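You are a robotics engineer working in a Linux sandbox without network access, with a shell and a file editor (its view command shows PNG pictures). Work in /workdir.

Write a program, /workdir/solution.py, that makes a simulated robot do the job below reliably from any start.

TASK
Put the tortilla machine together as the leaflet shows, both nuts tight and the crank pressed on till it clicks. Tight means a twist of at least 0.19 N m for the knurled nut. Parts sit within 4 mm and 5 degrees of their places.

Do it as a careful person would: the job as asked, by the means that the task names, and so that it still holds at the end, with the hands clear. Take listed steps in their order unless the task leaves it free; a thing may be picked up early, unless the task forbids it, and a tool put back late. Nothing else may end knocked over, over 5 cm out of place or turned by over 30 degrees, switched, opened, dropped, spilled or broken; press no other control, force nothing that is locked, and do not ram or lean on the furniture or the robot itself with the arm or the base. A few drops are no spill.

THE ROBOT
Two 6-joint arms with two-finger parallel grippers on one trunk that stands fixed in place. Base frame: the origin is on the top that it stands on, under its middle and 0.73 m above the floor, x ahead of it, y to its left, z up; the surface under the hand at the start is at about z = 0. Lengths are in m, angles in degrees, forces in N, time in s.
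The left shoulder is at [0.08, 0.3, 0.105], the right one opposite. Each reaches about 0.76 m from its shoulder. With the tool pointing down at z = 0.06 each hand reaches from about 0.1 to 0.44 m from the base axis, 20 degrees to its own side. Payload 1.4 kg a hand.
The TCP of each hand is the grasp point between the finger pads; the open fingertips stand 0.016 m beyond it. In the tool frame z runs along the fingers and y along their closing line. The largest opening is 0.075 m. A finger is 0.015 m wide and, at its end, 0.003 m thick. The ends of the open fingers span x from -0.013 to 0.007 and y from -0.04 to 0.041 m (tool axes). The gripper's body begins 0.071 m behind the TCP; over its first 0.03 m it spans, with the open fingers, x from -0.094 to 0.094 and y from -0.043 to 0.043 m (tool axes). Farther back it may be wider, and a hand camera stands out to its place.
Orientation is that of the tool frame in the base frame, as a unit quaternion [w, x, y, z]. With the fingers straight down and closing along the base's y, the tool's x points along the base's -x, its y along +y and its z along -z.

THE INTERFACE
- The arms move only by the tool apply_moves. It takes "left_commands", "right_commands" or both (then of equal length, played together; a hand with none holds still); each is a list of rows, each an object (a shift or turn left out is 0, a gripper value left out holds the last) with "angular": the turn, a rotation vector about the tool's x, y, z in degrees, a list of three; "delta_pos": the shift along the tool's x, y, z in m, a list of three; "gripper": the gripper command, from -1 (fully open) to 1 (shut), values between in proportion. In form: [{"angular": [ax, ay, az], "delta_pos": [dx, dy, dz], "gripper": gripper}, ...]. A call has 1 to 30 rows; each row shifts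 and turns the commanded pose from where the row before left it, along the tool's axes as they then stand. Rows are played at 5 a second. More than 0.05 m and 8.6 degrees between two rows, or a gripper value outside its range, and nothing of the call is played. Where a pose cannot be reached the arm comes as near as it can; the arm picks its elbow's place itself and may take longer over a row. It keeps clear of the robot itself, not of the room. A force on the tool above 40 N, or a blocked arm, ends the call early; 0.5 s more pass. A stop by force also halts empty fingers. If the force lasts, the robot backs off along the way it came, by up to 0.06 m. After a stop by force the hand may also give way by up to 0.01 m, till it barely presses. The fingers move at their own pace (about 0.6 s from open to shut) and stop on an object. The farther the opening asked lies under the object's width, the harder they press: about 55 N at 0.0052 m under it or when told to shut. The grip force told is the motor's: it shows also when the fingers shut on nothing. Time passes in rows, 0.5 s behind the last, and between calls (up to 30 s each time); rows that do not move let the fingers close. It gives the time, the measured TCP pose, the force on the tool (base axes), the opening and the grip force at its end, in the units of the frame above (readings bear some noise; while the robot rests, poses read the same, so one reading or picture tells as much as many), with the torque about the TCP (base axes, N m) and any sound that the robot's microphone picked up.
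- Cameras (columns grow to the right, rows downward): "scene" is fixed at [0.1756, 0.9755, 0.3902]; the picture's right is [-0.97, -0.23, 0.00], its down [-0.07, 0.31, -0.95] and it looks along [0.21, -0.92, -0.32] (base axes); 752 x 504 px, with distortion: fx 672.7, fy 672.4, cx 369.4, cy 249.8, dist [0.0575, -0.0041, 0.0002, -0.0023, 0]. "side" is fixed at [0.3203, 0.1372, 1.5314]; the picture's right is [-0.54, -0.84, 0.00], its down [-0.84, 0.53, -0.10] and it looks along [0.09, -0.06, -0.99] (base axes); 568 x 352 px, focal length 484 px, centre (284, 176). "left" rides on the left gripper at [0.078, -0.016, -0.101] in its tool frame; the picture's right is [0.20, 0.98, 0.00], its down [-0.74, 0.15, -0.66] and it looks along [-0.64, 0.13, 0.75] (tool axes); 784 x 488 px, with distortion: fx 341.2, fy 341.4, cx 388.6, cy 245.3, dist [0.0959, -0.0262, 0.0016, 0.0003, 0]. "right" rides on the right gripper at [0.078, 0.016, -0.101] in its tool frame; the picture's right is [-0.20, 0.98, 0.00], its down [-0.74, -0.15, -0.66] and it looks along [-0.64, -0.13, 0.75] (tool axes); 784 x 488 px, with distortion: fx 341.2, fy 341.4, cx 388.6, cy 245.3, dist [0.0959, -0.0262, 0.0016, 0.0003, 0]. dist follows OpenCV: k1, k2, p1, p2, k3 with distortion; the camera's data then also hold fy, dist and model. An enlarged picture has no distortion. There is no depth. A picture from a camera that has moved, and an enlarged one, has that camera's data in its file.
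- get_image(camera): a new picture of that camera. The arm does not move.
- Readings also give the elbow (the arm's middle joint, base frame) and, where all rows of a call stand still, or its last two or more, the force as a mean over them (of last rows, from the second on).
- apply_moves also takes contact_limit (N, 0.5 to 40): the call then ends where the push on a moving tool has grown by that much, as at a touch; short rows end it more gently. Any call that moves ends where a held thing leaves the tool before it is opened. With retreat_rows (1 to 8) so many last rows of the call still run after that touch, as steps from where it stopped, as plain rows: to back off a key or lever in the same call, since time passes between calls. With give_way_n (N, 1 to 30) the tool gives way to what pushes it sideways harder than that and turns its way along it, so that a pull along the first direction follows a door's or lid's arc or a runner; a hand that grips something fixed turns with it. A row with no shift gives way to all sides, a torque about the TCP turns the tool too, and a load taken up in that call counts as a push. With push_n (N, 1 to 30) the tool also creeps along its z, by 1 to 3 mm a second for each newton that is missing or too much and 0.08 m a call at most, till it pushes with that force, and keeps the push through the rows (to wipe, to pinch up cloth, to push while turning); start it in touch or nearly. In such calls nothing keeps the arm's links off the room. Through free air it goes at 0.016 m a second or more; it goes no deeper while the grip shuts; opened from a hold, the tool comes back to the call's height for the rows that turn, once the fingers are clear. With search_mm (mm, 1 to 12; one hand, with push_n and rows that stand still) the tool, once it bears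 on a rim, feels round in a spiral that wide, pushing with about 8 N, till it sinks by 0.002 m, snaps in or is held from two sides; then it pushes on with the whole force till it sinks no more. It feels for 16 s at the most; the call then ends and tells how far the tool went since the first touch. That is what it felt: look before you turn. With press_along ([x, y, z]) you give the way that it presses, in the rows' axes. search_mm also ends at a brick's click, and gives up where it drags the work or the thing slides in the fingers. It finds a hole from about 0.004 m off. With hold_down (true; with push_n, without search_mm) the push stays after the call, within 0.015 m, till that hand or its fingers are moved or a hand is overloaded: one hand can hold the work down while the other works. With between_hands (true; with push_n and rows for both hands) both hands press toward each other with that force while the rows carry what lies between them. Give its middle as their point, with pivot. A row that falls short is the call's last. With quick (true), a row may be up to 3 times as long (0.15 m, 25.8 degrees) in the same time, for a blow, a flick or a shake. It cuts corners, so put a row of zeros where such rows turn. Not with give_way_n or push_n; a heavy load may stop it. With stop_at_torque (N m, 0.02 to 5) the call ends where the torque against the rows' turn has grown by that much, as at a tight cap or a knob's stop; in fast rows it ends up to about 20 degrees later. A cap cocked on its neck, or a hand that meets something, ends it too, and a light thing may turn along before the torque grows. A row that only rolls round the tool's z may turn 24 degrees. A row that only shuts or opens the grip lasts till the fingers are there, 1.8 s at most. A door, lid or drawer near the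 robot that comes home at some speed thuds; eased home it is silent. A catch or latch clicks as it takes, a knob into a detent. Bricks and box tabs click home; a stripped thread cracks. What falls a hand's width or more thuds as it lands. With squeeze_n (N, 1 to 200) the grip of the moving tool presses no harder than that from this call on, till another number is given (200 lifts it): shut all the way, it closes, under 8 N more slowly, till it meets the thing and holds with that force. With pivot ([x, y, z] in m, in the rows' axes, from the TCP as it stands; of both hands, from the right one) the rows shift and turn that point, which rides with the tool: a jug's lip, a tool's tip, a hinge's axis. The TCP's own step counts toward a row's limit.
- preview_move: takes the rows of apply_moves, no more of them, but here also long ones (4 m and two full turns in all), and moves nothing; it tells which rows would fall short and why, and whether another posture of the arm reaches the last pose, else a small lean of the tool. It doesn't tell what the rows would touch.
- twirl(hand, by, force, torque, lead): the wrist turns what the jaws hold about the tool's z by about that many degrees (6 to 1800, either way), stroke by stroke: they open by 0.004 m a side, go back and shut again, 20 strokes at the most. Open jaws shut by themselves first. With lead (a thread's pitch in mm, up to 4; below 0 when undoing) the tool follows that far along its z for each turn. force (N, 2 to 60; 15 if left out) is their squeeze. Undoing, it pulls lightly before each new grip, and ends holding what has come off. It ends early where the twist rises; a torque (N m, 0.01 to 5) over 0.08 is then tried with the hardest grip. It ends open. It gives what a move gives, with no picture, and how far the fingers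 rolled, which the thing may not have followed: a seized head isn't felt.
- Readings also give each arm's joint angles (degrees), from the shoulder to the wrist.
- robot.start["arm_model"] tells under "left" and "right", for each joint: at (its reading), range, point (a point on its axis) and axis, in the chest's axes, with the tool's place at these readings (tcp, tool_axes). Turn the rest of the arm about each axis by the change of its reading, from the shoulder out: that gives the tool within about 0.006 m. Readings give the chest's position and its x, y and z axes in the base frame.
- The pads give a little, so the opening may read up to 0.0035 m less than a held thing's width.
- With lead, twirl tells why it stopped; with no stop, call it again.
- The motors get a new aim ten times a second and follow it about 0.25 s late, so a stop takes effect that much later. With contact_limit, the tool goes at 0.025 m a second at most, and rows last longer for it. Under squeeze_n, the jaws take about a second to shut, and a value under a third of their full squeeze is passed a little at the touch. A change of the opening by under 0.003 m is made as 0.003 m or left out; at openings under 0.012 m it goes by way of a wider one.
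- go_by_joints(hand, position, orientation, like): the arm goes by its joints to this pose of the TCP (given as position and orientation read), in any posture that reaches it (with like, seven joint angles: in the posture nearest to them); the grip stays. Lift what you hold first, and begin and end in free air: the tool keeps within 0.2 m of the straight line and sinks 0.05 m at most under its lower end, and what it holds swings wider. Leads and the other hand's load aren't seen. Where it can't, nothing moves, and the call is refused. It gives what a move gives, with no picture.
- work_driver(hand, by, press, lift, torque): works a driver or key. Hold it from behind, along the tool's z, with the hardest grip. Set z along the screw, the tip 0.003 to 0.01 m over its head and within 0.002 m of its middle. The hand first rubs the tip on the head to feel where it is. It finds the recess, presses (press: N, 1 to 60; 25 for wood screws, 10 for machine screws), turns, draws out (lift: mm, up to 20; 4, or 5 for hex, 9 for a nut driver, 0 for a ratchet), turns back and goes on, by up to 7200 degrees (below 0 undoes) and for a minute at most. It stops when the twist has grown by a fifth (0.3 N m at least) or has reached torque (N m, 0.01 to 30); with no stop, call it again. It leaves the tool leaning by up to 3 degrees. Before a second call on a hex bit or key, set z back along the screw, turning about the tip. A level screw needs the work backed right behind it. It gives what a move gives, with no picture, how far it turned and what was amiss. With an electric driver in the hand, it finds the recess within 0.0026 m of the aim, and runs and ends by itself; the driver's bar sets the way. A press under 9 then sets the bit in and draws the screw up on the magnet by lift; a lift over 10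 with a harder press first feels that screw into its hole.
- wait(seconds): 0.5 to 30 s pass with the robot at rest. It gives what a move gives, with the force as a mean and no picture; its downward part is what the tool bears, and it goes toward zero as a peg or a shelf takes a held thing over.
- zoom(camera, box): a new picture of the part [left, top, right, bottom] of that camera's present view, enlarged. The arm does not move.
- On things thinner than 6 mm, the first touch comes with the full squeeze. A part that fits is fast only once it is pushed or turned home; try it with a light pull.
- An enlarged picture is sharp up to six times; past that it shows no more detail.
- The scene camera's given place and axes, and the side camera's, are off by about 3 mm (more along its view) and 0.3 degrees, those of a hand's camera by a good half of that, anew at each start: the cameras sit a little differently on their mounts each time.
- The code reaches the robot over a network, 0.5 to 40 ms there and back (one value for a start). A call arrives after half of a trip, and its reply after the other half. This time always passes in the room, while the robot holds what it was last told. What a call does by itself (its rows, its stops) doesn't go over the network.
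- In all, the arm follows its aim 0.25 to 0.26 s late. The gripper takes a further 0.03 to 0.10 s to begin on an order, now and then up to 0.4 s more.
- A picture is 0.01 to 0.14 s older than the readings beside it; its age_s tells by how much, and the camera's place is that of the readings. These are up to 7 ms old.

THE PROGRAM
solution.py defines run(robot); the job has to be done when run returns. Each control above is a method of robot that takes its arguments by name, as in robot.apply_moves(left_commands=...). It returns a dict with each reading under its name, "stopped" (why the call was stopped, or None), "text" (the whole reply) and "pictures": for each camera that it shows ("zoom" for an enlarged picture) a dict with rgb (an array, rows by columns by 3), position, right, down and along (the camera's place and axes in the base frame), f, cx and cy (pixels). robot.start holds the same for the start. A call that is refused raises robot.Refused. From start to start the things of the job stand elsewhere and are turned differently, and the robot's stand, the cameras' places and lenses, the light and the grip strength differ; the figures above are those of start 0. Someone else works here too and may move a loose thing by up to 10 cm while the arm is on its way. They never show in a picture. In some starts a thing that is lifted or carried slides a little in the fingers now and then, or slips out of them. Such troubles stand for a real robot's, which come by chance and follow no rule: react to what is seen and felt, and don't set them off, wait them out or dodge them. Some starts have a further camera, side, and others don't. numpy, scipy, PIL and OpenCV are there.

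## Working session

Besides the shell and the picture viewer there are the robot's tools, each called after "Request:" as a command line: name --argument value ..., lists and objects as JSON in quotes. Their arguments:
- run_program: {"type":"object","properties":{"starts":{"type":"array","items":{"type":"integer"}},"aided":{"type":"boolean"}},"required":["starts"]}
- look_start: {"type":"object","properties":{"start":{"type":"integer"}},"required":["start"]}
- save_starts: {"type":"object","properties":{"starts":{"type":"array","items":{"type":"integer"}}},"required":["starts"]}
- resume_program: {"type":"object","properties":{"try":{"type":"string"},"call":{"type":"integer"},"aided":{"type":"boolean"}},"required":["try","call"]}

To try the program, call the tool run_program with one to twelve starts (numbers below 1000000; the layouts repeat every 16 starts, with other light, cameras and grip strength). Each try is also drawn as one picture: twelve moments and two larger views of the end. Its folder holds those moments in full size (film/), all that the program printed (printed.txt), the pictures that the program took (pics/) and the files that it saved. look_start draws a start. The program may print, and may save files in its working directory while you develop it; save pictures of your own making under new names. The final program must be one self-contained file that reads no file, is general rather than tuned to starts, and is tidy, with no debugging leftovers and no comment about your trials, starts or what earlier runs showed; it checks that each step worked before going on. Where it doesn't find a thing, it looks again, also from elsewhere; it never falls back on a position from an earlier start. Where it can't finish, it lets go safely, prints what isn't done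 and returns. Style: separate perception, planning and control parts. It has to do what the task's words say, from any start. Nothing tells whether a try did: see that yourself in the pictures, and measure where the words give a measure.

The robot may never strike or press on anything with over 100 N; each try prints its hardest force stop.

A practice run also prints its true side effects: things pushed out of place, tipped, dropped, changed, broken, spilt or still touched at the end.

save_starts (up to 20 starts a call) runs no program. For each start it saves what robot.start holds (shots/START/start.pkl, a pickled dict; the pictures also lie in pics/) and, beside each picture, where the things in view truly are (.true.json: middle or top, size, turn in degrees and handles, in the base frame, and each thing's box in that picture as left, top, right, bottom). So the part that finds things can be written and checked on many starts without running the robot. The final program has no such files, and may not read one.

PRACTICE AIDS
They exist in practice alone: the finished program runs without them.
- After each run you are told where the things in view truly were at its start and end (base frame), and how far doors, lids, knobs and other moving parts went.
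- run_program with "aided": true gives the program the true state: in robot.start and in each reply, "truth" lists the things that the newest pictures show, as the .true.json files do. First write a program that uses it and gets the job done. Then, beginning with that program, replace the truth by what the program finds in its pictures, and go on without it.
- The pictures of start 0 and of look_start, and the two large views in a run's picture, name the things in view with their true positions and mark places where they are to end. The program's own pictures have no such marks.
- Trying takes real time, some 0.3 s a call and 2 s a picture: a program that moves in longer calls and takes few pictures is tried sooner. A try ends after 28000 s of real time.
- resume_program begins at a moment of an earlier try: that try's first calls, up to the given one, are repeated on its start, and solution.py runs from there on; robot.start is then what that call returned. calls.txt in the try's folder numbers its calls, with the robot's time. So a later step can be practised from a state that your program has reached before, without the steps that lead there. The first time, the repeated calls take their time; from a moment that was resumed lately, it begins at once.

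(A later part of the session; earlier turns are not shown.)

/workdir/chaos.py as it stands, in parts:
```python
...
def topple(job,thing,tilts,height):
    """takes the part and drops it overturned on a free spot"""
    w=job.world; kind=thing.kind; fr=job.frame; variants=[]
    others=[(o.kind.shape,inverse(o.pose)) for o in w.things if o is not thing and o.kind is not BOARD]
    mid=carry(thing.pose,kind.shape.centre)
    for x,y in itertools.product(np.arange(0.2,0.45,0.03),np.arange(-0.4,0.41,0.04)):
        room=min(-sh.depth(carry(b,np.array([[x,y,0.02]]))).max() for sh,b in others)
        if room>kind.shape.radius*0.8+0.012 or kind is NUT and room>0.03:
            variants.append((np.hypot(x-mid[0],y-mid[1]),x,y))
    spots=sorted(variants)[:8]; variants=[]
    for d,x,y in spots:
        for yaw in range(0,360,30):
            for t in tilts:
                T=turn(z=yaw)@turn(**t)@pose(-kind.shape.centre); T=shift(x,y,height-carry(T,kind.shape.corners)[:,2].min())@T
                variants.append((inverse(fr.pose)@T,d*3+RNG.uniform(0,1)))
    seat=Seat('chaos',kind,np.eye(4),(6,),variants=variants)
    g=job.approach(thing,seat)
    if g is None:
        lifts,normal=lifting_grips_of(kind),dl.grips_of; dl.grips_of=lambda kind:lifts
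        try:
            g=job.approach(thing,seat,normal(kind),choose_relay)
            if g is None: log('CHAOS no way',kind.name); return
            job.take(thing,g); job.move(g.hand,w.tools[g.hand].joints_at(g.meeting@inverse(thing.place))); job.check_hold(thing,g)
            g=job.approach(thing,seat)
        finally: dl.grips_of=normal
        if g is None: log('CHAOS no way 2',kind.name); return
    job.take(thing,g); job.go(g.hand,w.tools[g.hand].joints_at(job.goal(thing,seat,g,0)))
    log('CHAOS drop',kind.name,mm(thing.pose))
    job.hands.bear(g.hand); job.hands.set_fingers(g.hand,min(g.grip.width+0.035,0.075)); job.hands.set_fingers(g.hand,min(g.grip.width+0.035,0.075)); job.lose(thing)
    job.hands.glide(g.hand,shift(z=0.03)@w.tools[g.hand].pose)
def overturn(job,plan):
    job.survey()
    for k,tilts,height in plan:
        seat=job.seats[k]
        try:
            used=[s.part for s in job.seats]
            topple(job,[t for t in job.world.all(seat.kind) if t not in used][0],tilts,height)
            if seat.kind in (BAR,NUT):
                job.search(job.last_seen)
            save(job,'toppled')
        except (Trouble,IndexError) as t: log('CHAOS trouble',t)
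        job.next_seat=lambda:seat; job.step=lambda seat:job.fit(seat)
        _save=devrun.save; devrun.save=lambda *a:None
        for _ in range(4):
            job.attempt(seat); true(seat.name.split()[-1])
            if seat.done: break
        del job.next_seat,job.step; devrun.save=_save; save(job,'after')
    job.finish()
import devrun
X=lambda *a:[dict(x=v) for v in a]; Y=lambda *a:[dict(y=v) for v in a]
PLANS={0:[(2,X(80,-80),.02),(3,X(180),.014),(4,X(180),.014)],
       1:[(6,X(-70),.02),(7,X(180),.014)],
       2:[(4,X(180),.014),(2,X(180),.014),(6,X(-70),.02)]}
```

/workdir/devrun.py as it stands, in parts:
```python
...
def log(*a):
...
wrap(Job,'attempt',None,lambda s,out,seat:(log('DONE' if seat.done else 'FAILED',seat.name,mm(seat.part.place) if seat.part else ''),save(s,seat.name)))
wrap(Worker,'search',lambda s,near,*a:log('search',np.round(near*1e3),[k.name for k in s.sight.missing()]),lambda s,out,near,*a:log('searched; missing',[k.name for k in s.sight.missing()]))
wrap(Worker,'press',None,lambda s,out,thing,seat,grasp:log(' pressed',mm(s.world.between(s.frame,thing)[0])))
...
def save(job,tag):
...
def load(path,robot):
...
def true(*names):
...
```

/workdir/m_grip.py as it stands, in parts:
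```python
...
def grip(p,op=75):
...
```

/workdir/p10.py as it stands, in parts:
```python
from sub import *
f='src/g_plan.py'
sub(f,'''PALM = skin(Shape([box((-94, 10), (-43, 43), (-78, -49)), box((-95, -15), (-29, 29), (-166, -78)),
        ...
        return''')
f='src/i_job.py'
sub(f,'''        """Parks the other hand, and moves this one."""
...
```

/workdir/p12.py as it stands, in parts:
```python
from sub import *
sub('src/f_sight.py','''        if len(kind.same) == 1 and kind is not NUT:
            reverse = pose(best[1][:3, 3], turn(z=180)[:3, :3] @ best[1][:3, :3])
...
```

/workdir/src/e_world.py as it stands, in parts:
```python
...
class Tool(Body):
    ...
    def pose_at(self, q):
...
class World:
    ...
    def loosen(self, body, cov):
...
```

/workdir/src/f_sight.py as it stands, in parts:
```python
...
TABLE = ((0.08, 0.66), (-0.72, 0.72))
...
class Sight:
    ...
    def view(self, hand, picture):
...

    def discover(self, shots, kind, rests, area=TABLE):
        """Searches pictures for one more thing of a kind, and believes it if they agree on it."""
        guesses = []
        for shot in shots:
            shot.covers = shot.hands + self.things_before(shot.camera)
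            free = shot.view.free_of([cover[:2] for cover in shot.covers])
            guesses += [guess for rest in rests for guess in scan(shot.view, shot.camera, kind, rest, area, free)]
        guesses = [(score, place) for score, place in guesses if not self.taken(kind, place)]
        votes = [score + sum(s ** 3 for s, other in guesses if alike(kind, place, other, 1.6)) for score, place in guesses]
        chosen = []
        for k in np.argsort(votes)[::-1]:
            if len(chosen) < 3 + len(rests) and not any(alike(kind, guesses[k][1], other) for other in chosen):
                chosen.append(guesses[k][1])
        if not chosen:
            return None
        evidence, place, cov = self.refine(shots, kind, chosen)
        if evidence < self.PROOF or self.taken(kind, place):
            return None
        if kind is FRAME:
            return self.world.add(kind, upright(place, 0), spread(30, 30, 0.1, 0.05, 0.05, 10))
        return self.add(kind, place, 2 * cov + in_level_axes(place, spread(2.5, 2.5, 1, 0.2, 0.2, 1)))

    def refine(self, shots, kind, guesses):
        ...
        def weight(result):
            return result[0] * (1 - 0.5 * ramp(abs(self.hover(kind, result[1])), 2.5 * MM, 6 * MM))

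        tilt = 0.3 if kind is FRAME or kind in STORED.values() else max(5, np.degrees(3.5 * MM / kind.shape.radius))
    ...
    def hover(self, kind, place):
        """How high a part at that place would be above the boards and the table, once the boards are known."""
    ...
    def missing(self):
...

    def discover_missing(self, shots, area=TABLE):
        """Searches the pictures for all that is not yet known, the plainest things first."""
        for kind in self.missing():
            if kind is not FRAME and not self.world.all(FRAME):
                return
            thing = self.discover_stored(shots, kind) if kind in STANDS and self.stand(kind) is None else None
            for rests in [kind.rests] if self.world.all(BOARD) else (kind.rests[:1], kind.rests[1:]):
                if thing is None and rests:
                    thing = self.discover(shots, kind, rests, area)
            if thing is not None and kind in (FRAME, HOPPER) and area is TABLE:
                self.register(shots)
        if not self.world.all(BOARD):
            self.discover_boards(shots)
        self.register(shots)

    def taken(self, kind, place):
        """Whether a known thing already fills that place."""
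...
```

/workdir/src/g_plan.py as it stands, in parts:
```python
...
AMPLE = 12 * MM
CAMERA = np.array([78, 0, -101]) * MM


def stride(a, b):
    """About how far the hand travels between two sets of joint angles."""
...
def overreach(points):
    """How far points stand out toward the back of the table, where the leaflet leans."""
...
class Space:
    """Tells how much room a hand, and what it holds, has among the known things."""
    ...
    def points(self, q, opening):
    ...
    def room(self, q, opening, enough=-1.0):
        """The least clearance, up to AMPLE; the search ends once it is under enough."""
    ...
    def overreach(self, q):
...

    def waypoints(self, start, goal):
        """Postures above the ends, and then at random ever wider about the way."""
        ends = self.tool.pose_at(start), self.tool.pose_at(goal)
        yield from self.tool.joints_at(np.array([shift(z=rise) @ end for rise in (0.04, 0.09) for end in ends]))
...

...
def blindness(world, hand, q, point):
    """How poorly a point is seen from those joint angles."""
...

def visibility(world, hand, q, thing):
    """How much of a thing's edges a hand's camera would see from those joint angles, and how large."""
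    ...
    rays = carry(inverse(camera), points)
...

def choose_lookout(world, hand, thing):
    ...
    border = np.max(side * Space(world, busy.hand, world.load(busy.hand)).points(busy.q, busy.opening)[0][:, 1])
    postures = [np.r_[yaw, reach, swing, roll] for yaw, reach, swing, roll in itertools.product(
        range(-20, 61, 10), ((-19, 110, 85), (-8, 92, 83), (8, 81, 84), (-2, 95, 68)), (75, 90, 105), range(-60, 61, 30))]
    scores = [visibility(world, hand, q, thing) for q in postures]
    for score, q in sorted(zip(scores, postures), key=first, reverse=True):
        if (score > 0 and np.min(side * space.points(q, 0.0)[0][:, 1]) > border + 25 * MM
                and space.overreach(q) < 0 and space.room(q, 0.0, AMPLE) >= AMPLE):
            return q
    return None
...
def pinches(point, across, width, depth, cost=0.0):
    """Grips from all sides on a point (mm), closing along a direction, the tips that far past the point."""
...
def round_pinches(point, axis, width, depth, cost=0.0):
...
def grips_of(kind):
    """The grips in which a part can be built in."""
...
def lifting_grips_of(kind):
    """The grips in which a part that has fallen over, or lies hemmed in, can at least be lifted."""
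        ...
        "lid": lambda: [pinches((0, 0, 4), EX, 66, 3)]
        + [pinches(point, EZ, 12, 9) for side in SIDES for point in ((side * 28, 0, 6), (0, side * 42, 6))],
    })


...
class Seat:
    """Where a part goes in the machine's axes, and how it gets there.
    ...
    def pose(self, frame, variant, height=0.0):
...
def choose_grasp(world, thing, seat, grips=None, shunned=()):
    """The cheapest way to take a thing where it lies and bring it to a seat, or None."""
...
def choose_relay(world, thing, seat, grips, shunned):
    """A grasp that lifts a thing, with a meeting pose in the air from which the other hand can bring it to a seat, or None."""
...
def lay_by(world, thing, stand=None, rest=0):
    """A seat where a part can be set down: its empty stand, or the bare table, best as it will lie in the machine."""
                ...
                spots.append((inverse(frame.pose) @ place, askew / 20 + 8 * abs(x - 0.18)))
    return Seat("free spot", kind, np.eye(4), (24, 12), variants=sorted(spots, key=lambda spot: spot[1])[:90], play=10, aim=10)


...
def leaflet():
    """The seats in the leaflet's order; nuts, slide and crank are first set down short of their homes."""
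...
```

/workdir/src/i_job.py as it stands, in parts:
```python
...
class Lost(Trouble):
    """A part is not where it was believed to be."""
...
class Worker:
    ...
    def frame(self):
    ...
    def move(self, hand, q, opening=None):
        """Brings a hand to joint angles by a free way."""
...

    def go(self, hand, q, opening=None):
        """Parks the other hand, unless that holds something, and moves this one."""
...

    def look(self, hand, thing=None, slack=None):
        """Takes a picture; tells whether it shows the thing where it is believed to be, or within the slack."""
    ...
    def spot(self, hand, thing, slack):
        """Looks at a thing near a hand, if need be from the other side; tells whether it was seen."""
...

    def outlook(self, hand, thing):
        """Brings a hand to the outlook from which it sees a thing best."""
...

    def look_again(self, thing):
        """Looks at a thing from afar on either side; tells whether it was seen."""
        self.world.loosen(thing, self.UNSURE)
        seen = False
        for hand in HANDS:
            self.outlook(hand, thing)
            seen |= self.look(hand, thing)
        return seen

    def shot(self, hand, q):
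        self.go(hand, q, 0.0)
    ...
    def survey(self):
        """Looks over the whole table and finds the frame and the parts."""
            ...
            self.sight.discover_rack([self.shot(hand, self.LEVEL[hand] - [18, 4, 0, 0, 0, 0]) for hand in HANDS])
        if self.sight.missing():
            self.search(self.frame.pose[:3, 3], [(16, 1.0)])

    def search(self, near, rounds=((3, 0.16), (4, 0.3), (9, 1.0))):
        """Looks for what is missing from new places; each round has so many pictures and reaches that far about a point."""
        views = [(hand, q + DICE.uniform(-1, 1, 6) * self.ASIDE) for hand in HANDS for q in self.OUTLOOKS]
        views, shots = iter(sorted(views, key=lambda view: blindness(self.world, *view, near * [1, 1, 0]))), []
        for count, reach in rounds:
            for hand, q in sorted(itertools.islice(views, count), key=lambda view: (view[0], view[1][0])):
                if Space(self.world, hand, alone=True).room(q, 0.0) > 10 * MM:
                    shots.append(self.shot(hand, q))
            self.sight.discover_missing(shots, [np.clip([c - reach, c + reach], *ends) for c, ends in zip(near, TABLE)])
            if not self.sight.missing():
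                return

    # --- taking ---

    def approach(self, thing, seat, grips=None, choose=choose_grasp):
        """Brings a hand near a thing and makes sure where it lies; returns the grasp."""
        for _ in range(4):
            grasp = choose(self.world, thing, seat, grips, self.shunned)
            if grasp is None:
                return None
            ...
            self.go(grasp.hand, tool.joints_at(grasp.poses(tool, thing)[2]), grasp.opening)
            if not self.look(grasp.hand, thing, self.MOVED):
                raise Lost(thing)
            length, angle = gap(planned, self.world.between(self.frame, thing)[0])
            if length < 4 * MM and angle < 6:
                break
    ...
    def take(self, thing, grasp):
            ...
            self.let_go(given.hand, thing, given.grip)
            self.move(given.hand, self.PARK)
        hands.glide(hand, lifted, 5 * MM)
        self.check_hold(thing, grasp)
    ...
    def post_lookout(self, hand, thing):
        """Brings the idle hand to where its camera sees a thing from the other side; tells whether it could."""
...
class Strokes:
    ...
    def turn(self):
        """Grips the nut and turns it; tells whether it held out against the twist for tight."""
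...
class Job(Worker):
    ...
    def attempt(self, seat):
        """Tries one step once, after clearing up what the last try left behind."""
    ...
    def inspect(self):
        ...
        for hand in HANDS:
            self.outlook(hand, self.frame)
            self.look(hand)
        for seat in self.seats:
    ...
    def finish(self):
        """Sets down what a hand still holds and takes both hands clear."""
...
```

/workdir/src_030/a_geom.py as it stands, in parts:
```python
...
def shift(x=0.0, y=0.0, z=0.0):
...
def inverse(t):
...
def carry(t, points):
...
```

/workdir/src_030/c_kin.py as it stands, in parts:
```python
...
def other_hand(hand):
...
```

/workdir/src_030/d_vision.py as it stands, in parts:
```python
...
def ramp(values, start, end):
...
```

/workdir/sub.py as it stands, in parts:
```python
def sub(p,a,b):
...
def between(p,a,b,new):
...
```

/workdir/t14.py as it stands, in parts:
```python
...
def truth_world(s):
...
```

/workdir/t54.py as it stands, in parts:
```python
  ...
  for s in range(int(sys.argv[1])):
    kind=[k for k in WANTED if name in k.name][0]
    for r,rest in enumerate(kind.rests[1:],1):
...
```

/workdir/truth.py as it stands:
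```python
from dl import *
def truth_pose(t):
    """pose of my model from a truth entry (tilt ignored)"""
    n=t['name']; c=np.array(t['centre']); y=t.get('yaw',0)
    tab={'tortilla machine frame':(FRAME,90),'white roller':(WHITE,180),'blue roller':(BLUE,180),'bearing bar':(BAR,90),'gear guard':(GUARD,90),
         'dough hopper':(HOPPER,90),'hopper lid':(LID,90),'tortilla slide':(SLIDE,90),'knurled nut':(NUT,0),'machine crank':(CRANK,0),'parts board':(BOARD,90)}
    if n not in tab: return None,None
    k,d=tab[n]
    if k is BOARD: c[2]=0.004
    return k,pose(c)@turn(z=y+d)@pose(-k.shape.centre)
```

```bash
cd /workdir && cat > p13.py <<'E'
from sub import *
f='src/f_sight.py'
sub(f,'def discover(self, shots, kind, rests, area=TABLE):','def discover(self, shots, kind, rests, area=TABLE, proof=PROOF):')
sub(f,'if evidence < self.PROOF or self.taken(kind, place):','if evidence < proof or self.taken(kind, place):')
sub(f,'''            return result[0] * (1 - 0.5 * ramp(abs(self.hover(kind, result[1])), 2.5 * MM, 6 * MM))
''','''            height = self.hover(kind, result[1])
            return result[0] * (1 - 0.5 * ramp(abs(height), 2.5 * MM, 6 * MM) - 0.4 * ramp(height, -6 * MM, -12 * MM))
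''')
sub(f,'def discover_missing(self, shots, area=TABLE):','def discover_missing(self, shots, area=TABLE, proof=PROOF):')
sub(f,'thing = self.discover(shots, kind, rests, area)','thing = self.discover(shots, kind, rests, area, proof)')
f='src/g_plan.py'
sub(f,'''CAMERA = np.array([78, 0, -101]) * MM
''','''CAMERA = np.array([78, 0, -101]) * MM
LOOKOUTS = np.array([np.r_[yaw, reach, swing, roll] for yaw, reach, swing, roll in itertools.product(
    range(-20, 61, 10), ((-19, 110, 85), (-8, 92, 83), (8, 81, 84), (-2, 95, 68)), (75, 90, 105), range(-60, 61, 30))], float)
''')
sub(f,'''    postures = [np.r_[yaw, reach, swing, roll] for yaw, reach, swing, roll in itertools.product(
        range(-20, 61, 10), ((-19, 110, 85), (-8, 92, 83), (8, 81, 84), (-2, 95, 68)), (75, 90, 105), range(-60, 61, 30))]
    scores = [visibility(world, hand, q, thing) for q in postures]
    for score, q in sorted(zip(scores, postures), key=first, reverse=True):
''','''    scores = [visibility(world, hand, q, thing) for q in LOOKOUTS]
    for score, q in sorted(zip(scores, LOOKOUTS), key=first, reverse=True):
''')
sub(f,'''def visibility(world''','''def viewpoints(world, point):
    """Hands and joint angles from which a point on the table is seen, the best first and each well apart from the others."""
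    eyes = []
    for hand, q in sorted(itertools.product(HANDS, LOOKOUTS),
                          key=lambda view: blindness(world, *view, point * [1, 1, 0]) + DICE.uniform(0, 0.03)):
        eye = carry(world.tools[hand].pose_at(q), CAMERA)
        if all(np.linalg.norm(eye - other) > 0.08 for other in eyes) and Space(world, hand, alone=True).roomy(q):
            eyes.append(eye)
            yield hand, q


def visibility(world''')
sub(f,'''        if (score > 0 and np.min(side * space.points(q, 0.0)[0][:, 1]) > border + 25 * MM
                and space.overreach(q) < 0 and space.room(q, 0.0, AMPLE) >= AMPLE):
''','''        if score > 0 and np.min(side * space.points(q, 0.0)[0][:, 1]) > border + 25 * MM and space.roomy(q):
''')
sub(f,'''    def waypoints(self''','''    def roomy(self, q):
        """Whether the hand, with its fingers shut, is well clear of everything."""
        return self.overreach(q) < 0 and self.room(q, 0.0, AMPLE) >= AMPLE

    def waypoints(self''')
sub(f,'''    return Seat("free spot", kind, np.eye(4), (24, 12), variants=sorted(spots, key=lambda spot: spot[1])[:90], play=10, aim=10)
''','''    return Seat("free spot", kind, np.eye(4), (30, 16), early=(0, 12), variants=sorted(spots, key=lambda spot: spot[1])[:90],
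                play=16, aim=10)
''')
f='src/i_job.py'
between(f,'    def go(self, hand, q, opening=None):','    def look(self, hand','''    def park(self, hand):
        """Takes a hand aside, unless it holds something."""
        if stride(self.hands.wish[hand], self.PARK) > 40 * MM and self.world.load(hand) is None:
            self.move(hand, self.PARK)

    def go(self, hand, q, opening=None):
        """Parks the other hand and moves this one."""
        self.park(other_hand(hand))
        self.move(hand, q, opening)

''')
between(f,'    def outlook(self, hand, thing):','    def shot(self, hand, q):','''    def look_again(self, thing):
        """Looks at a thing from above on either side; tells whether it was seen."""
        self.world.loosen(thing, self.UNSURE)
        seen = False
        for hand in HANDS:
            self.park(other_hand(hand))
            seen |= self.post_lookout(hand, thing) and self.look(hand, thing)
        return seen

''')
between(f,'''        if self.sight.missing():
            self.search(self.frame''','    # --- taking ---','''        if self.sight.missing():
            self.sweep([])

    def search(self, near):
        """Looks for what is missing, first about a point and then all over the table."""
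        views, shots = viewpoints(self.world, near), []
        for count, reach, proof in ((3, 0.16, 0.45), (4, 0.3, 0.6)):
            shots += [self.shot(*view) for view in sorted(itertools.islice(views, count), key=lambda view: (view[0], view[1][0]))]
            self.sight.discover_missing(shots, [np.clip([c - reach, c + reach], *ends) for c, ends in zip(near, TABLE)], proof)
            if not self.sight.missing():
                return
        self.sweep(shots[::3], 5)

    def sweep(self, shots, count=8):
        """Looks over the whole table for what is missing, from new places."""
        for hand in HANDS:
            postures = DICE.permutation(self.OUTLOOKS + DICE.uniform(-1, 1, self.OUTLOOKS.shape) * self.ASIDE)[:count]
            shots += [self.shot(hand, q) for q in sorted(postures, key=first)
                      if Space(self.world, hand, alone=True).room(q, 0.0) > 10 * MM]
        self.sight.discover_missing(shots)

''')
sub(f,'''            if not self.look(grasp.hand, thing, self.MOVED):
                raise Lost(thing)
            length''','''            self.find_near(grasp.hand, thing)
            length''')
sub(f,'''        if not self.look(grasp.hand, thing, self.MOVED):
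            raise Lost(thing)
        return grasp
''','''        self.find_near(grasp.hand, thing)
        return grasp

    def find_near(self, hand, thing):
        """Looks at a thing before a hand; one that the other hand holds may be largely hidden."""
        if not self.look(hand, thing, self.MOVED / (10 if thing.held else 1)) and not thing.held:
            raise Lost(thing)
''')
sub(f,'''            self.outlook(hand, self.frame)
''','''            middle = carry(self.frame.pose, FRAME.shape.centre)
            self.go(hand, min(self.OUTLOOKS, key=lambda q: blindness(self.world, hand, q, middle)), 0.0)
''')
sub(f,'''            self.move(given.hand, self.PARK)
''','''            self.park(given.hand)
''')
E
python p13.py && cat sub.py && sed -i "s/wrap(Worker,'search',lambda s,near,\*a/wrap(Worker,'sweep',lambda s,*a:log('sweep',[k.name for k in s.sight.missing()]),lambda s,out,*a:log('swept; missing',[k.name for k in s.sight.missing()]))\n&/" devrun.py && cat > t58.py <<'E'
from devtools import *
from t14 import truth_world
w=truth_world(3)
for p in ((.235,.275),(.44,.3),(.5,-.4),(.2,-.2),(.32,.17),(.17,0),(.47,.5)):
    t0=time.time(); out=[]
    for h,q in itertools.islice(viewpoints(w,np.array([*p,0.02])),7):
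        C=w.tools[h].pose_at(q)@w.cameras[h].place; r=carry(inverse(C),np.array([*p,0]))
        out.append('%s%s d%.2f (%.0f,%.0f)'%(h[0],(C[:3,3]*100).round().astype(int),np.linalg.norm(r),*(r[:2]/r[2]*341)))
    print(p,'%.1fs'%(time.time()-t0),'; '.join(out))
E
python t58.py
```

```text
def sub(p,a,b):
    p='/workdir/'+p; s=open(p).read(); assert s.count(a)==1,(p,a,s.count(a)); open(p,'w').write(s.replace(a,b))
def between(p,a,b,new):
    p='/workdir/'+p; s=open(p).read(); i=s.index(a); j=s.index(b,i); open(p,'w').write(s[:i]+new+s[j:])
(0.235, 0.275) 0.2s l[15 23 26] d0.28 (-7,-155); l[14 33 26] d0.28 (-17,-142); l[14 15 24] d0.29 (34,-148); l[21 34 29] d0.30 (-70,-119); l[24 23 30] d0.30 (52,-119); l[14 41 24] d0.29 (-57,-155); l[ 5 13 24] d0.34 (112,-95)
(0.44, 0.3) 0.2s l[27 23 25] d0.31 (6,-131); l[26 35 25] d0.31 (-18,-136); l[21 44 28] d0.39 (-0,-101); l[32 37 31] d0.34 (-14,-81); l[28 12 24] d0.34 (44,-99); l[35 22 32] d0.34 (-19,-82); l[19 26 29] d0.38 (7,-103)
(0.5, -0.4) 0.2s r[ 28 -41  29] d0.36 (-17,-103); r[ 25 -30  24] d0.36 (18,-94); r[ 34 -23  27] d0.36 (46,-89); r[ 25 -47  26] d0.37 (14,-58); r[ 20 -36  30] d0.43 (-12,-51); r[ 21 -22  28] d0.44 (17,-58); r[ 29 -12  26] d0.44 (-9,-23)
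(0.2, -0.2) 0.2s r[  8 -18  26] d0.29 (-32,-125); r[ 15 -27  26] d0.28 (-25,-172); r[ 20 -33  24] d0.28 (19,-182); r[ 18 -15  30] d0.30 (-55,-109); r[  3 -12  27] d0.33 (-67,-49); r[ 16 -40  24] d0.32 (121,-152); l[25 13 24] d0.41 (42,-68)
(0.32, 0.17) 0.2s l[22 19 28] d0.29 (28,-184); l[24  7 29] d0.32 (66,-114); l[11 25 26] d0.35 (2,-54); l[19 36 24] d0.33 (52,-69); l[26 29 30] d0.33 (-26,-164); l[13  8 28] d0.35 (52,-133); l[30 13 32] d0.32 (76,-129)
(0.17, 0) 0.2s l[ 9  7 30] d0.32 (53,-116); r[ 8 -1 32] d0.33 (-42,-87); l[25 13 26] d0.30 (-15,-181); r[ 19 -14  27] d0.30 (-20,-174); r[  6 -12  32] d0.36 (-33,-103); l[13 12 25] d0.28 (60,-205); r[ 24 -21  28] d0.35 (32,-143)
(0.47, 0.5) 0.2s l[24 39 26] d0.36 (24,-104); l[28 28 24] d0.37 (-13,-90); l[23 48 29] d0.37 (-7,-57); l[33 21 24] d0.41 (13,-51); l[30 41 31] d0.36 (107,-172); l[19 32 29] d0.44 (-14,-52); l[35 29 29] d0.38 (-83,-48)
```

```bash
cd /workdir && cat > t59.py <<'E'
import dl
from devtools import *
_p=dl.passable
def p(o,m,count=40):
    o=list(o); out=_p(o,m,count); print('  passable',len(o),len(out),'%.1f'%min(out)[0] if out else ''); return out
dl.passable=p
exec(open('t54.py').read())
E
python - <<'E'
from devtools import *
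for k in (LID,HOPPER,GUARD,BAR,NUT,WHITE): print(k.name,len(grips_of(k)),len(lifting_grips_of(k)))
E
python t59.py 3 lid
```

```text
lid 468 618
hopper 148 252
gear guard 148 448
bearing bar 616 824
nut 1080 2160
white roller 930 1458
  passable 0 0 
  passable 0 0 
lid 1 [ 351. -158.   23.] NONE 0 0
  passable 3 0 
  passable 0 0 
lid 1 [ 349. -159.   23.] NONE 0 0
  passable 0 0 
  passable 2 0 
lid 1 [ 356. -193.   23.] NONE 0 0
```

```bash
cd /workdir && sed -i 's/kind=\[k for k in WANTED if name in k.name\]\[0\]/kind=[k for k in WANTED if name in k.name.split()][0]/' t54.py && python t54.py 5 lid hopper crank | cut -c1-150
```

```text
lid 1 [ 502. -361.   24.] NONE 0 0
lid 1 [ 506. -371.   25.] NONE 0 0
lid 1 [ 509. -354.   25.] r c3.1 w12.0 lean 50 meet [52. -1. 90. 53. 72. 54.] ('c1.0', [38.0, -20.0, 100.0, 66.0, 88.0, 102.0]) 0 0
lid 1 [ 503. -422.   25.] r c3.5 w12.0 lean 50 meet [ 69. -22.  99.  65.  86. -72.] ('c1.2', [46.0, 10.0, 69.0, 74.0, 61.0, 64.0]) 0 1
lid 1 [ 431. -460.   25.] r c3.0 w12.0 lean 50 meet [23. -6. 87. 64. 72. 47.] ('c1.1', [44.0, 8.0, 74.0, 64.0, 76.0, 92.0]) 0 1
hopper 1 direct 3.5
hopper 2 [ 459. -188.   34.] r c8.6 w10.0 lean 0 meet [ 44. -39. 135.  12.  98. -36.] ('c3.5', [26.0, 20.0, 89.0, 64.0, 22.0, 58.0]) 0 1
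hopper 1 direct 3.5
hopper 2 [ 483. -208.   34.] r c8.1 w10.0 lean 0 meet [ 84. -37. 124.  44. 120.   6.] ('c4.0', [34.0, -2.0, 115.0, 51.0, 24.0, 92.0]) 0 0
hopper 1 direct 3.1
hopper 2 [ 459. -188.   34.] r c6.7 w10.0 lean 20 meet [ 68. -17.  85.  65. 105.  -4.] ('c3.2', [38.0, 4.0, 98.0, 56.0, 39.0, 101.0]) 0 1
hopper 1 direct 3.7
hopper 2 [ 467. -298.   33.] r c7.7 w10.0 lean 0 meet [ 41. -26. 130.  16.  63. -22.] ('c3.4', [20.0, 14.0, 89.0, 63.0, 35.0, 99.0]) 0 0
hopper 1 direct 3.0
hopper 2 [ 494. -234.   32.] r c6.9 w10.0 lean 10 meet [ 59.  -9.  77.  61.  97. -18.] ('c3.7', [31.0, -10.0, 118.0, 45.0, 31.0, 101.0]) 0 0
crank 1 [ 331. -387.   18.] NONE 0 0
crank 1 direct 3.5
crank 1 direct 2.2
crank 1 direct 2.1
crank 1 [ 331. -387.   18.] NONE 0 0
```

```bash
cd /workdir && python - <<'E'
from sub import *
sub('src/g_plan.py','''        + [pinches(point, EZ, 12, 9) for side in SIDES for point in ((side * 28, 0, 6), (0, side * 42, 6))],
''','''        + [pinches(point, EZ, 12, 9) for side in SIDES for point in ((side * 28, 0, 6), (0, side * 42, 6))],
        "crank": lambda: [round_pinches((52.2, -52, 0), 1, 20, 4)],
''')
E
python t54.py 8 crank | cut -c1-150; cat > t60.py <<'E'
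from devtools import *
from t14 import truth_world
for s in (0,3,6,12):
    w=truth_world(s); white,blue=w.all(WHITE)[0],w.all(BLUE)[0]; seat=leaflet()[0]
    white.place=shift(blue.pose[0,3]+0.0465,white.pose[1,3],0.031)@pose(rotation=white.pose[:3,:3])
    t0=time.time(); d=choose_grasp(w,white,seat); g=None if d else choose_relay(w,white,seat,lifting_grips_of(WHITE),())
    print(s,d and round(d.cost,1),g and (g.hand,round(g.cost,1),g.grip.width),'%.0fs'%(time.time()-t0))
E
python t60.py
```

```text
crank 1 [ 324. -314.   18.] NONE 0 2
crank 1 direct 6.6
crank 1 direct 2.5
crank 1 direct 2.2
crank 1 direct 2.2
crank 1 direct 2.5
crank 1 direct 2.5
crank 1 direct 2.5
0 None ('left', np.float64(3.5), 0.0075) 4s
3 None ('left', np.float64(3.3), 0.0075) 1s
6 None ('left', np.float64(3.8), 0.0075) 3s
12 None ('left', np.float64(3.6), 0.0075) 1s
```

```bash
cd /workdir && python t59.py 1 crank; python - <<'E'
from devtools import *
from t14 import truth_world
for s in (0,3):
  for r in (0,1):
    out=[]
    for yaw in range(0,360,30):
        w=truth_world(s); th=w.all(CRANK)[0]; frame=w.all(FRAME)[0]; used=[]
        c=carry(th.pose,CRANK.shape.centre)
        for seat in leaflet()[:-1]:
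            t=[t for t in w.all(seat.kind) if t not in used][0]; t.place=seat.home.copy(); t.parent=frame; used.append(t)
        seat=leaflet()[-1]; th.place=shift(c[0],c[1],.008)@turn(z=yaw)@CRANK.rests[r]
        d=choose_grasp(w,th,seat)
        if d: out.append('%.0f'%d.cost); continue
        l=choose_grasp(w,th,lay_by(w,th)); g=choose_relay(w,th,seat,lifting_grips_of(CRANK),())
        out.append('[%s %s]'%(l and 'L%.0f'%l.cost,g and 'R%.0f'%g.cost))
    print(s,r,' '.join(out))
E
```

```text
  passable 37 0 
  passable 118 35 0.1
  passable 70 4 1.9
crank 1 [ 324. -314.   18.] NONE 0 2
0 0 2 2 2 2 [L1 R8] [L1 R7] [L1 R7] [L1 R7] 2 2 2 2
0 1 [None R8] [None R9] 2 2 2 2 2 2 2 2 [None R13] [None R10]
3 0 2 2 2 2 4 [L1 R8] [L1 R7] [L1 R7] 2 2 2 2
3 1 [None R8] [None R8] 2 2 2 2 2 2 2 2 [None R9] [None R9]
```

```bash
cd /workdir && python - <<'E'
from sub import *
sub('chaos.py','''    spots=sorted(variants)[:8]; variants=[]
''','''    spots=sorted(variants)[:8]; variants=[]
    if kind is WHITE:
        P=thing.pose.copy(); P[0,3]=w.all(BLUE)[0].pose[0,3]+0.047; P[2,3]=0.062; spots=[]; variants=[(inverse(fr.pose)@P,0)]
''')
between('chaos.py','def overturn(job,plan):','import devrun','''def overturn(job,plan):
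    job.survey()
    for k,tilts,height in plan:
        seat=job.seats[k]; hidden=None
        try:
            used=[s.part for s in job.seats]; things=[t for t in job.world.all(seat.kind) if t not in used]
            if len(things)>1: hidden=job.seats[k+1]; hidden.part=things[1]
            if tilts: topple(job,things[0],tilts,height)
            save(job,'toppled')
        except (Trouble,IndexError) as t: log('CHAOS trouble',t)
        job.next_seat=lambda:seat; job.step=lambda seat:job.fit(seat)
        _save=devrun.save; devrun.save=lambda *a:None
        for _ in range(4):
            job.attempt(seat); true(seat.name.split()[-1])
            if seat.done: break
        if hidden: hidden.part=None
        del job.next_seat,job.step; devrun.save=_save; save(job,'after')
    job.finish()
''')
s=open('chaos.py').read(); s=s[:s.index('PLANS=')]+'''PLANS={0:[(2,X(80,-80),.02),(3,X(180),.014),(4,X(180),.014)],
       1:[(0,X(0),0),(10,X(180),.014)],
       2:[(2,X(180),.014),(3,X(80,-80),.02),(4,X(180),.014),(5,X(180),.014)],
       3:[(7,None,0),(8,Y(139,-139),.014),(6,X(-70),.02)]}
'''; open('chaos.py','w').write(s)
E
```

```text
(no output)
```

Request:
run_program --starts '[1603,3205,4809,6413,4814]' --aided true

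```text
start 1603: the program ran to its end; ended at 1458 s after 581 calls; force stops 0; side effects: none; picture: runs/032_start1603/film.png
truly, at the start (base frame, m): tortilla machine frame middle [0.325, 0.095, 0.062], turned -90.0 degrees; white roller middle [0.379, 0.415, 0.035], turned -179.0 degrees; blue roller middle [0.299, 0.425, 0.035], turned -179.0 degrees; bearing bar middle [0.437, 0.335, 0.022], turned 5.0 degrees; bearing bar middle [0.447, 0.251, 0.022], turned -89.0 degrees; gear guard middle [0.473, 0.449, 0.058], turned 1.0 degrees; dough hopper middle [0.446, -0.174, 0.034], turned -87.0 degrees; hopper lid middle [0.472, -0.38, 0.025], turned -22.0 degrees; tortilla slide middle [0.319, -0.174, 0.023], turned -87.0 degrees; knurled nut middle [0.352, 0.262, 0.016], turned -89.0 degrees; knurled nut middle [0.296, 0.261, 0.016], turned -89.0 degrees; machine crank middle [0.33, -0.331, 0.018], turned 3.0 degrees; parts board middle [0.38, -0.246, 0.004], turned -87.0 degrees; parts board middle [0.385, 0.377, 0.02], turned -89.0 degrees; tortilla machine leaflet middle [0.625, 0.35, 0.133], turned -90.0 degrees; pot cloth middle [0.656, -0.384, 0.222], its own corners [[0.739, -0.302, 0.134], [0.563, -0.432, 0.12], [0.57, -0.462, 0.143], [0.751, -0.327, 0.127]], 14% lying open
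truly, at the end (base frame, m): 
truly, parts that move: second towel arm turns from 0 (shut) to 122 (open) degrees: 77 at the start, 77 to 77 on the way, 77 at the end; third towel arm turns from 0 (shut) to 122 (open) degrees: 117 at the start, 117 to 117 on the way, 117 at the end; lowest towel arm turns from 0 (shut) to 122 (open) degrees: 42 at the start, 42 to 42 on the way, 42 at the end
bearing bar: the bearing bar cannot be gripped where it seems to lie
bearing bar: the bearing bar cannot be gripped where it seems to lie
bearing bar: the bearing bar is not where it was
bearing bar: the bearing bar is not where it was
bearing bar: the bearing bar cannot be gripped where it seems to lie
bearing bar: no bearing bar is to be seen
bearing bar: the bearing bar is not where it was
bearing bar: the bearing bar cannot be gripped where it seems to lie
nut: the nut is not where it was
nut: the nut is not where it was
nut: no nut is to be seen
nut: no nut is to be seen

start 3205: the program ran to its end; ended at 380 s after 214 calls; force stops 0; side effects: none; picture: runs/032_start3205/film.png
truly, at the start (base frame, m): tortilla machine frame middle [0.325, 0.045, 0.062], turned -90.0 degrees; white roller middle [0.375, 0.353, 0.035], turned -180.0 degrees; blue roller middle [0.295, 0.364, 0.035], turned -180.0 degrees; bearing bar middle [0.44, 0.24, 0.022], turned -90.0 degrees; bearing bar middle [0.44, 0.188, 0.022], turned -90.0 degrees; gear guard middle [0.469, 0.385, 0.058], turned 0.0 degrees; dough hopper middle [0.485, -0.192, 0.034], turned -98.0 degrees; hopper lid middle [0.51, -0.352, 0.025], turned 50.0 degrees; tortilla slide middle [0.36, -0.167, 0.023], turned -98.0 degrees; knurled nut middle [0.345, 0.2, 0.016], turned -90.0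 degrees; knurled nut middle [0.289, 0.2, 0.016], turned -90.0 degrees; machine crank middle [0.342, -0.324, 0.018], turned -8.0 degrees; parts board middle [0.38, 0.315, 0.02], turned -90.0 degrees; parts board middle [0.406, -0.249, 0.004], turned -98.0 degrees; tortilla machine leaflet middle [0.625, 0.3, 0.133], turned -90.0 degrees; glass cloth middle [0.665, -0.192, 0.151], its own corners [[0.763, -0.255, 0.049], [0.587, -0.117, 0.047], [0.576, -0.129, 0.05], [0.745, -0.27, 0.05]], 13% lying open
truly, at the end (base frame, m): tortilla machine frame middle [0.325, 0.045, 0.062], turned -90.0 degrees; white roller middle [0.349, 0.028, 0.08], turned 0.0 degrees; blue roller middle [0.295, 0.364, 0.035], turned -180.0 degrees; bearing bar middle [0.44, 0.24, 0.022], turned -90.0 degrees; bearing bar middle [0.44, 0.188, 0.022], turned -90.0 degrees; gear guard middle [0.469, 0.385, 0.058], turned 0.0 degrees; dough hopper middle [0.485, -0.192, 0.034], turned -98.0 degrees; hopper lid middle [0.51, -0.352, 0.025], turned 49.0 degrees; tortilla slide middle [0.36, -0.167, 0.023], turned -98.0 degrees; knurled nut middle [0.345, 0.2, 0.016], turned -90.0 degrees; knurled nut middle [0.289, 0.2, 0.016], turned -90.0 degrees; machine crank middle [0.345, -0.085, 0.054], turned -179.0 degrees; parts board middle [0.38, 0.315, 0.02], turned -90.0 degrees; parts board middle [0.406, -0.249, 0.004], turned -98.0 degrees; pot cloth middle [0.656, -0.434, 0.222], its own corners [[0.739, -0.352, 0.134], [0.563, -0.482, 0.12], [0.57, -0.512, 0.143], [0.751, -0.377, 0.127]], 14% lying open; tortilla machine leaflet middle [0.625, 0.3, 0.133], turned -90.0 degrees
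truly, parts that move: second towel arm turns from 0 (shut) to 122 (open) degrees: 77 at the start, 77 to 77 on the way, 77 at the end; third towel arm turns from 0 (shut) to 122 (open) degrees: 117 at the start, 117 to 117 on the way, 117 at the end; lowest towel arm turns from 0 (shut) to 122 (open) degrees: 42 at the start, 42 to 42 on the way, 42 at the end

start 4809: the program ran to its end; ended at 1317 s after 574 calls; force stops 3, the hardest at 42 N; side effects: none; picture: runs/032_start4809/film.png
truly, at the start (base frame, m): tortilla machine frame middle [0.325, 0.045, 0.062], turned -90.0 degrees; white roller middle [0.375, 0.353, 0.035], turned -180.0 degrees; blue roller middle [0.295, 0.364, 0.035], turned -180.0 degrees; bearing bar middle [0.427, 0.308, 0.022], turned -1.0 degrees; bearing bar middle [0.44, 0.188, 0.022], turned -90.0 degrees; gear guard middle [0.469, 0.385, 0.058], turned 0.0 degrees; dough hopper middle [0.471, -0.13, 0.033], turned 92.0 degrees; hopper lid middle [0.497, -0.362, 0.025], turned 48.0 degrees; tortilla slide middle [0.332, -0.172, 0.023], turned -92.0 degrees; knurled nut middle [0.469, 0.279, 0.016], turned 105.0 degrees; knurled nut middle [0.289, 0.2, 0.016], turned -90.0 degrees; machine crank middle [0.329, -0.33, 0.018], turned -2.0 degrees; parts board middle [0.38, 0.315, 0.02], turned -90.0 degrees; parts board middle [0.386, -0.249, 0.004], turned -92.0 degrees; tortilla machine leaflet middle [0.621, 0.279, 0.133], turned -91.0 degrees; glass cloth middle [0.665, -0.192, 0.151], its own corners [[0.763, -0.255, 0.049], [0.587, -0.117, 0.047], [0.576, -0.129, 0.05], [0.745, -0.27, 0.05]], 13% lying open
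truly, at the end (base frame, m): tortilla machine frame middle [0.325, 0.045, 0.062], turned -90.0 degrees; white roller middle [0.375, 0.353, 0.035], turned -180.0 degrees; blue roller middle [0.295, 0.364, 0.035], turned -180.0 degrees; bearing bar middle [0.211, 0.315, 0.014], turned -178.0 degrees; bearing bar middle [0.324, 0.102, 0.1], turned 90.0 degrees; gear guard middle [0.469, 0.385, 0.058], turned 0.0 degrees; dough hopper middle [0.471, -0.13, 0.033], turned 92.0 degrees; hopper lid middle [0.497, -0.362, 0.025], turned 48.0 degrees; tortilla slide middle [0.332, -0.172, 0.023], turned -92.0 degrees; knurled nut middle [0.325, -0.035, 0.126], turned 44.0 degrees; knurled nut middle [0.325, 0.101, 0.126], turned -92.0 degrees; machine crank middle [0.329, -0.33, 0.018], turned -2.0 degrees; parts board middle [0.38, 0.315, 0.02], turned -90.0 degrees; parts board middle [0.386, -0.249, 0.004], turned -92.0 degrees; tortilla machine leaflet middle [0.621, 0.279, 0.133], turned -91.0 degrees; pot cloth middle [0.656, -0.434, 0.222], its own corners [[0.739, -0.352, 0.134], [0.563, -0.482, 0.12], [0.57, -0.512, 0.143], [0.751, -0.377, 0.127]], 14% lying open
truly, parts that move: second towel arm turns from 0 (shut) to 122 (open) degrees: 77 at the start, 77 to 77 on the way, 77 at the end; lowest towel arm turns from 0 (shut) to 122 (open) degrees: 42 at the start, 42 to 42 on the way, 42 at the end; third towel arm turns from 0 (shut) to 122 (open) degrees: 117 at the start, 117 to 117 on the way, 117 at the end
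bearing bar: the bearing bar is not where it was
bearing bar: the bearing bar cannot be gripped where it seems to lie
bearing bar: no bearing bar is to be seen
bearing bar: no bearing bar is to be seen
nut: the left hand was stopped (stopped in row 11 (left hand): the force on the tool passed its limit at 42 N (the readings are from after the stop) (hand on the other arm); the commanded pose is now the measured one)
nut: the left hand was stopped (stopped in row 12 (left hand): the force on the tool passed its limit at 42 N (the readings are from after the stop) (hand on the other arm); the commanded pose is now the measured one)
nut: the left hand was stopped (stopped in row 10 (left hand): the force on the tool passed its limit at 42 N (the readings are from after the stop) (hand on the other arm); the commanded pose is now the measured one)

start 6413: the program ran to its end; ended at 699 s after 357 calls; force stops 0; side effects: none; picture: runs/032_start6413/film.png
truly, at the start (base frame, m): tortilla machine frame middle [0.325, 0.045, 0.062], turned -90.0 degrees; white roller middle [0.375, 0.353, 0.035], turned -180.0 degrees; blue roller middle [0.295, 0.364, 0.035], turned -180.0 degrees; bearing bar middle [0.44, 0.24, 0.022], turned -90.0 degrees; bearing bar middle [0.434, 0.314, 0.022], turned 1.0 degrees; gear guard middle [0.469, 0.385, 0.058], turned 0.0 degrees; dough hopper middle [0.483, -0.208, 0.034], turned -93.0 degrees; hopper lid middle [0.509, -0.354, 0.025], turned -99.0 degrees; tortilla slide middle [0.356, -0.193, 0.023], turned -93.0 degrees; knurled nut middle [0.488, 0.306, 0.016], turned 176.0 degrees; knurled nut middle [0.221, 0.301, 0.008], turned -158.0 degrees; machine crank middle [0.35, -0.351, 0.018], turned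 -3.0 degrees; parts board middle [0.38, 0.315, 0.02], turned -90.0 degrees; parts board middle [0.409, -0.272, 0.004], turned -93.0 degrees; tortilla machine leaflet middle [0.625, 0.3, 0.133], turned -90.0 degrees; glass cloth middle [0.665, -0.192, 0.151], its own corners [[0.763, -0.255, 0.049], [0.587, -0.117, 0.047], [0.576, -0.129, 0.05], [0.745, -0.27, 0.05]], 13% lying open
truly, at the end (base frame, m): tortilla machine frame middle [0.325, 0.045, 0.062], turned -90.0 degrees; white roller middle [0.375, 0.353, 0.035], turned -180.0 degrees; blue roller middle [0.295, 0.364, 0.035], turned -180.0 degrees; bearing bar middle [0.44, 0.24, 0.022], turned -90.0 degrees; bearing bar middle [0.434, 0.314, 0.022], turned 1.0 degrees; gear guard middle [0.326, 0.123, 0.062], turned -90.0 degrees; dough hopper middle [0.328, 0.036, 0.131], turned -90.0 degrees; hopper lid middle [0.328, 0.035, 0.167], turned 90.0 degrees; tortilla slide middle [0.357, -0.193, 0.023], turned -93.0 degrees; knurled nut middle [0.488, 0.306, 0.016], turned 176.0 degrees; knurled nut middle [0.221, 0.301, 0.008], turned -158.0 degrees; machine crank middle [0.35, -0.351, 0.018], turned -3.0 degrees; parts board middle [0.38, 0.315, 0.02], turned -90.0 degrees; parts board middle [0.409, -0.272, 0.004], turned -93.0 degrees; tortilla machine leaflet middle [0.625, 0.3, 0.133], turned -90.0 degrees; pot cloth middle [0.656, -0.434, 0.222], its own corners [[0.739, -0.352, 0.134], [0.563, -0.482, 0.12], [0.57, -0.512, 0.143], [0.751, -0.377, 0.127]], 14% lying open
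truly, parts that move: second towel arm turns from 0 (shut) to 122 (open) degrees: 77 at the start, 77 to 77 on the way, 77 at the end; lowest towel arm turns from 0 (shut) to 122 (open) degrees: 42 at the start, 42 to 42 on the way, 42 at the end; third towel arm turns from 0 (shut) to 122 (open) degrees: 117 at the start, 117 to 117 on the way, 117 at the end
gear guard: the gear guard cannot be gripped where it seems to lie
gear guard: the gear guard does not sit right
gear guard: the gear guard is not where it was

start 4814: the program ran to its end; ended at 806 s after 377 calls; force stops 0; side effects: none; picture: runs/032_start4814/film.png
truly, at the start (base frame, m): tortilla machine frame middle [0.325, -0.055, 0.062], turned -90.0 degrees; white roller middle [0.375, 0.253, 0.035], turned -180.0 degrees; blue roller middle [0.295, 0.264, 0.035], turned -180.0 degrees; bearing bar middle [0.44, 0.14, 0.022], turned -90.0 degrees; bearing bar middle [0.44, 0.088, 0.022], turned -90.0 degrees; gear guard middle [0.469, 0.285, 0.058], turned 0.0 degrees; dough hopper middle [0.467, -0.298, 0.033], turned -120.0 degrees; hopper lid middle [0.472, -0.505, 0.025], turned -83.0 degrees; tortilla slide middle [0.317, -0.356, 0.023], turned -83.0 degrees; knurled nut middle [0.446, 0.198, 0.016], turned -121.0 degrees; knurled nut middle [0.289, 0.1, 0.016], turned -90.0 degrees; machine crank middle [0.34, -0.513, 0.018], turned 7.0 degrees; parts board middle [0.38, 0.215, 0.02], turned -90.0 degrees; parts board middle [0.383, -0.424, 0.004], turned -83.0 degrees; tortilla machine leaflet middle [0.62, 0.156, 0.133], turned -91.0 degrees; glass cloth middle [0.665, -0.292, 0.151], its own corners [[0.763, -0.355, 0.049], [0.587, -0.217, 0.047],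 [0.576, -0.229, 0.05], [0.745, -0.37, 0.05]], 13% lying open
truly, at the end (base frame, m): tortilla machine frame middle [0.325, -0.055, 0.062], turned -90.0 degrees; white roller middle [0.375, 0.253, 0.035], turned -180.0 degrees; blue roller middle [0.295, 0.264, 0.035], turned -180.0 degrees; bearing bar middle [0.326, -0.136, 0.119], turned 90.0 degrees; bearing bar middle [0.325, 0.001, 0.1], turned -90.0 degrees; gear guard middle [0.469, 0.285, 0.058], turned 0.0 degrees; dough hopper middle [0.467, -0.298, 0.033], turned -120.0 degrees; hopper lid middle [0.472, -0.505, 0.025], turned -83.0 degrees; tortilla slide middle [0.317, -0.356, 0.023], turned -83.0 degrees; knurled nut middle [0.325, 0.001, 0.126], turned -148.0 degrees; knurled nut middle [0.325, -0.135, 0.126], turned -111.0 degrees; machine crank middle [0.34, -0.513, 0.018], turned 7.0 degrees; parts board middle [0.383, -0.424, 0.004], turned -83.0 degrees; parts board middle [0.38, 0.215, 0.02], turned -90.0 degrees; second towel arm middle [0.657, -0.406, 0.28], turned to 77.0 degrees (shut 0.0, open 122.0); pot cloth middle [0.656, -0.534, 0.222], its own corners [[0.739, -0.452, 0.134], [0.563, -0.582, 0.12], [0.57, -0.612, 0.143], [0.751, -0.477, 0.127]], 14% lying open
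truly, parts that move: second towel arm turns from 0 (shut) to 122 (open) degrees: 77 at the start, 77 to 77 on the way, 77 at the end; lowest towel arm turns from 0 (shut) to 122 (open) degrees: 42 at the start, 42 to 42 on the way, 42 at the end
bearing bar: the bearing bar cannot be gripped where it seems to lie
```

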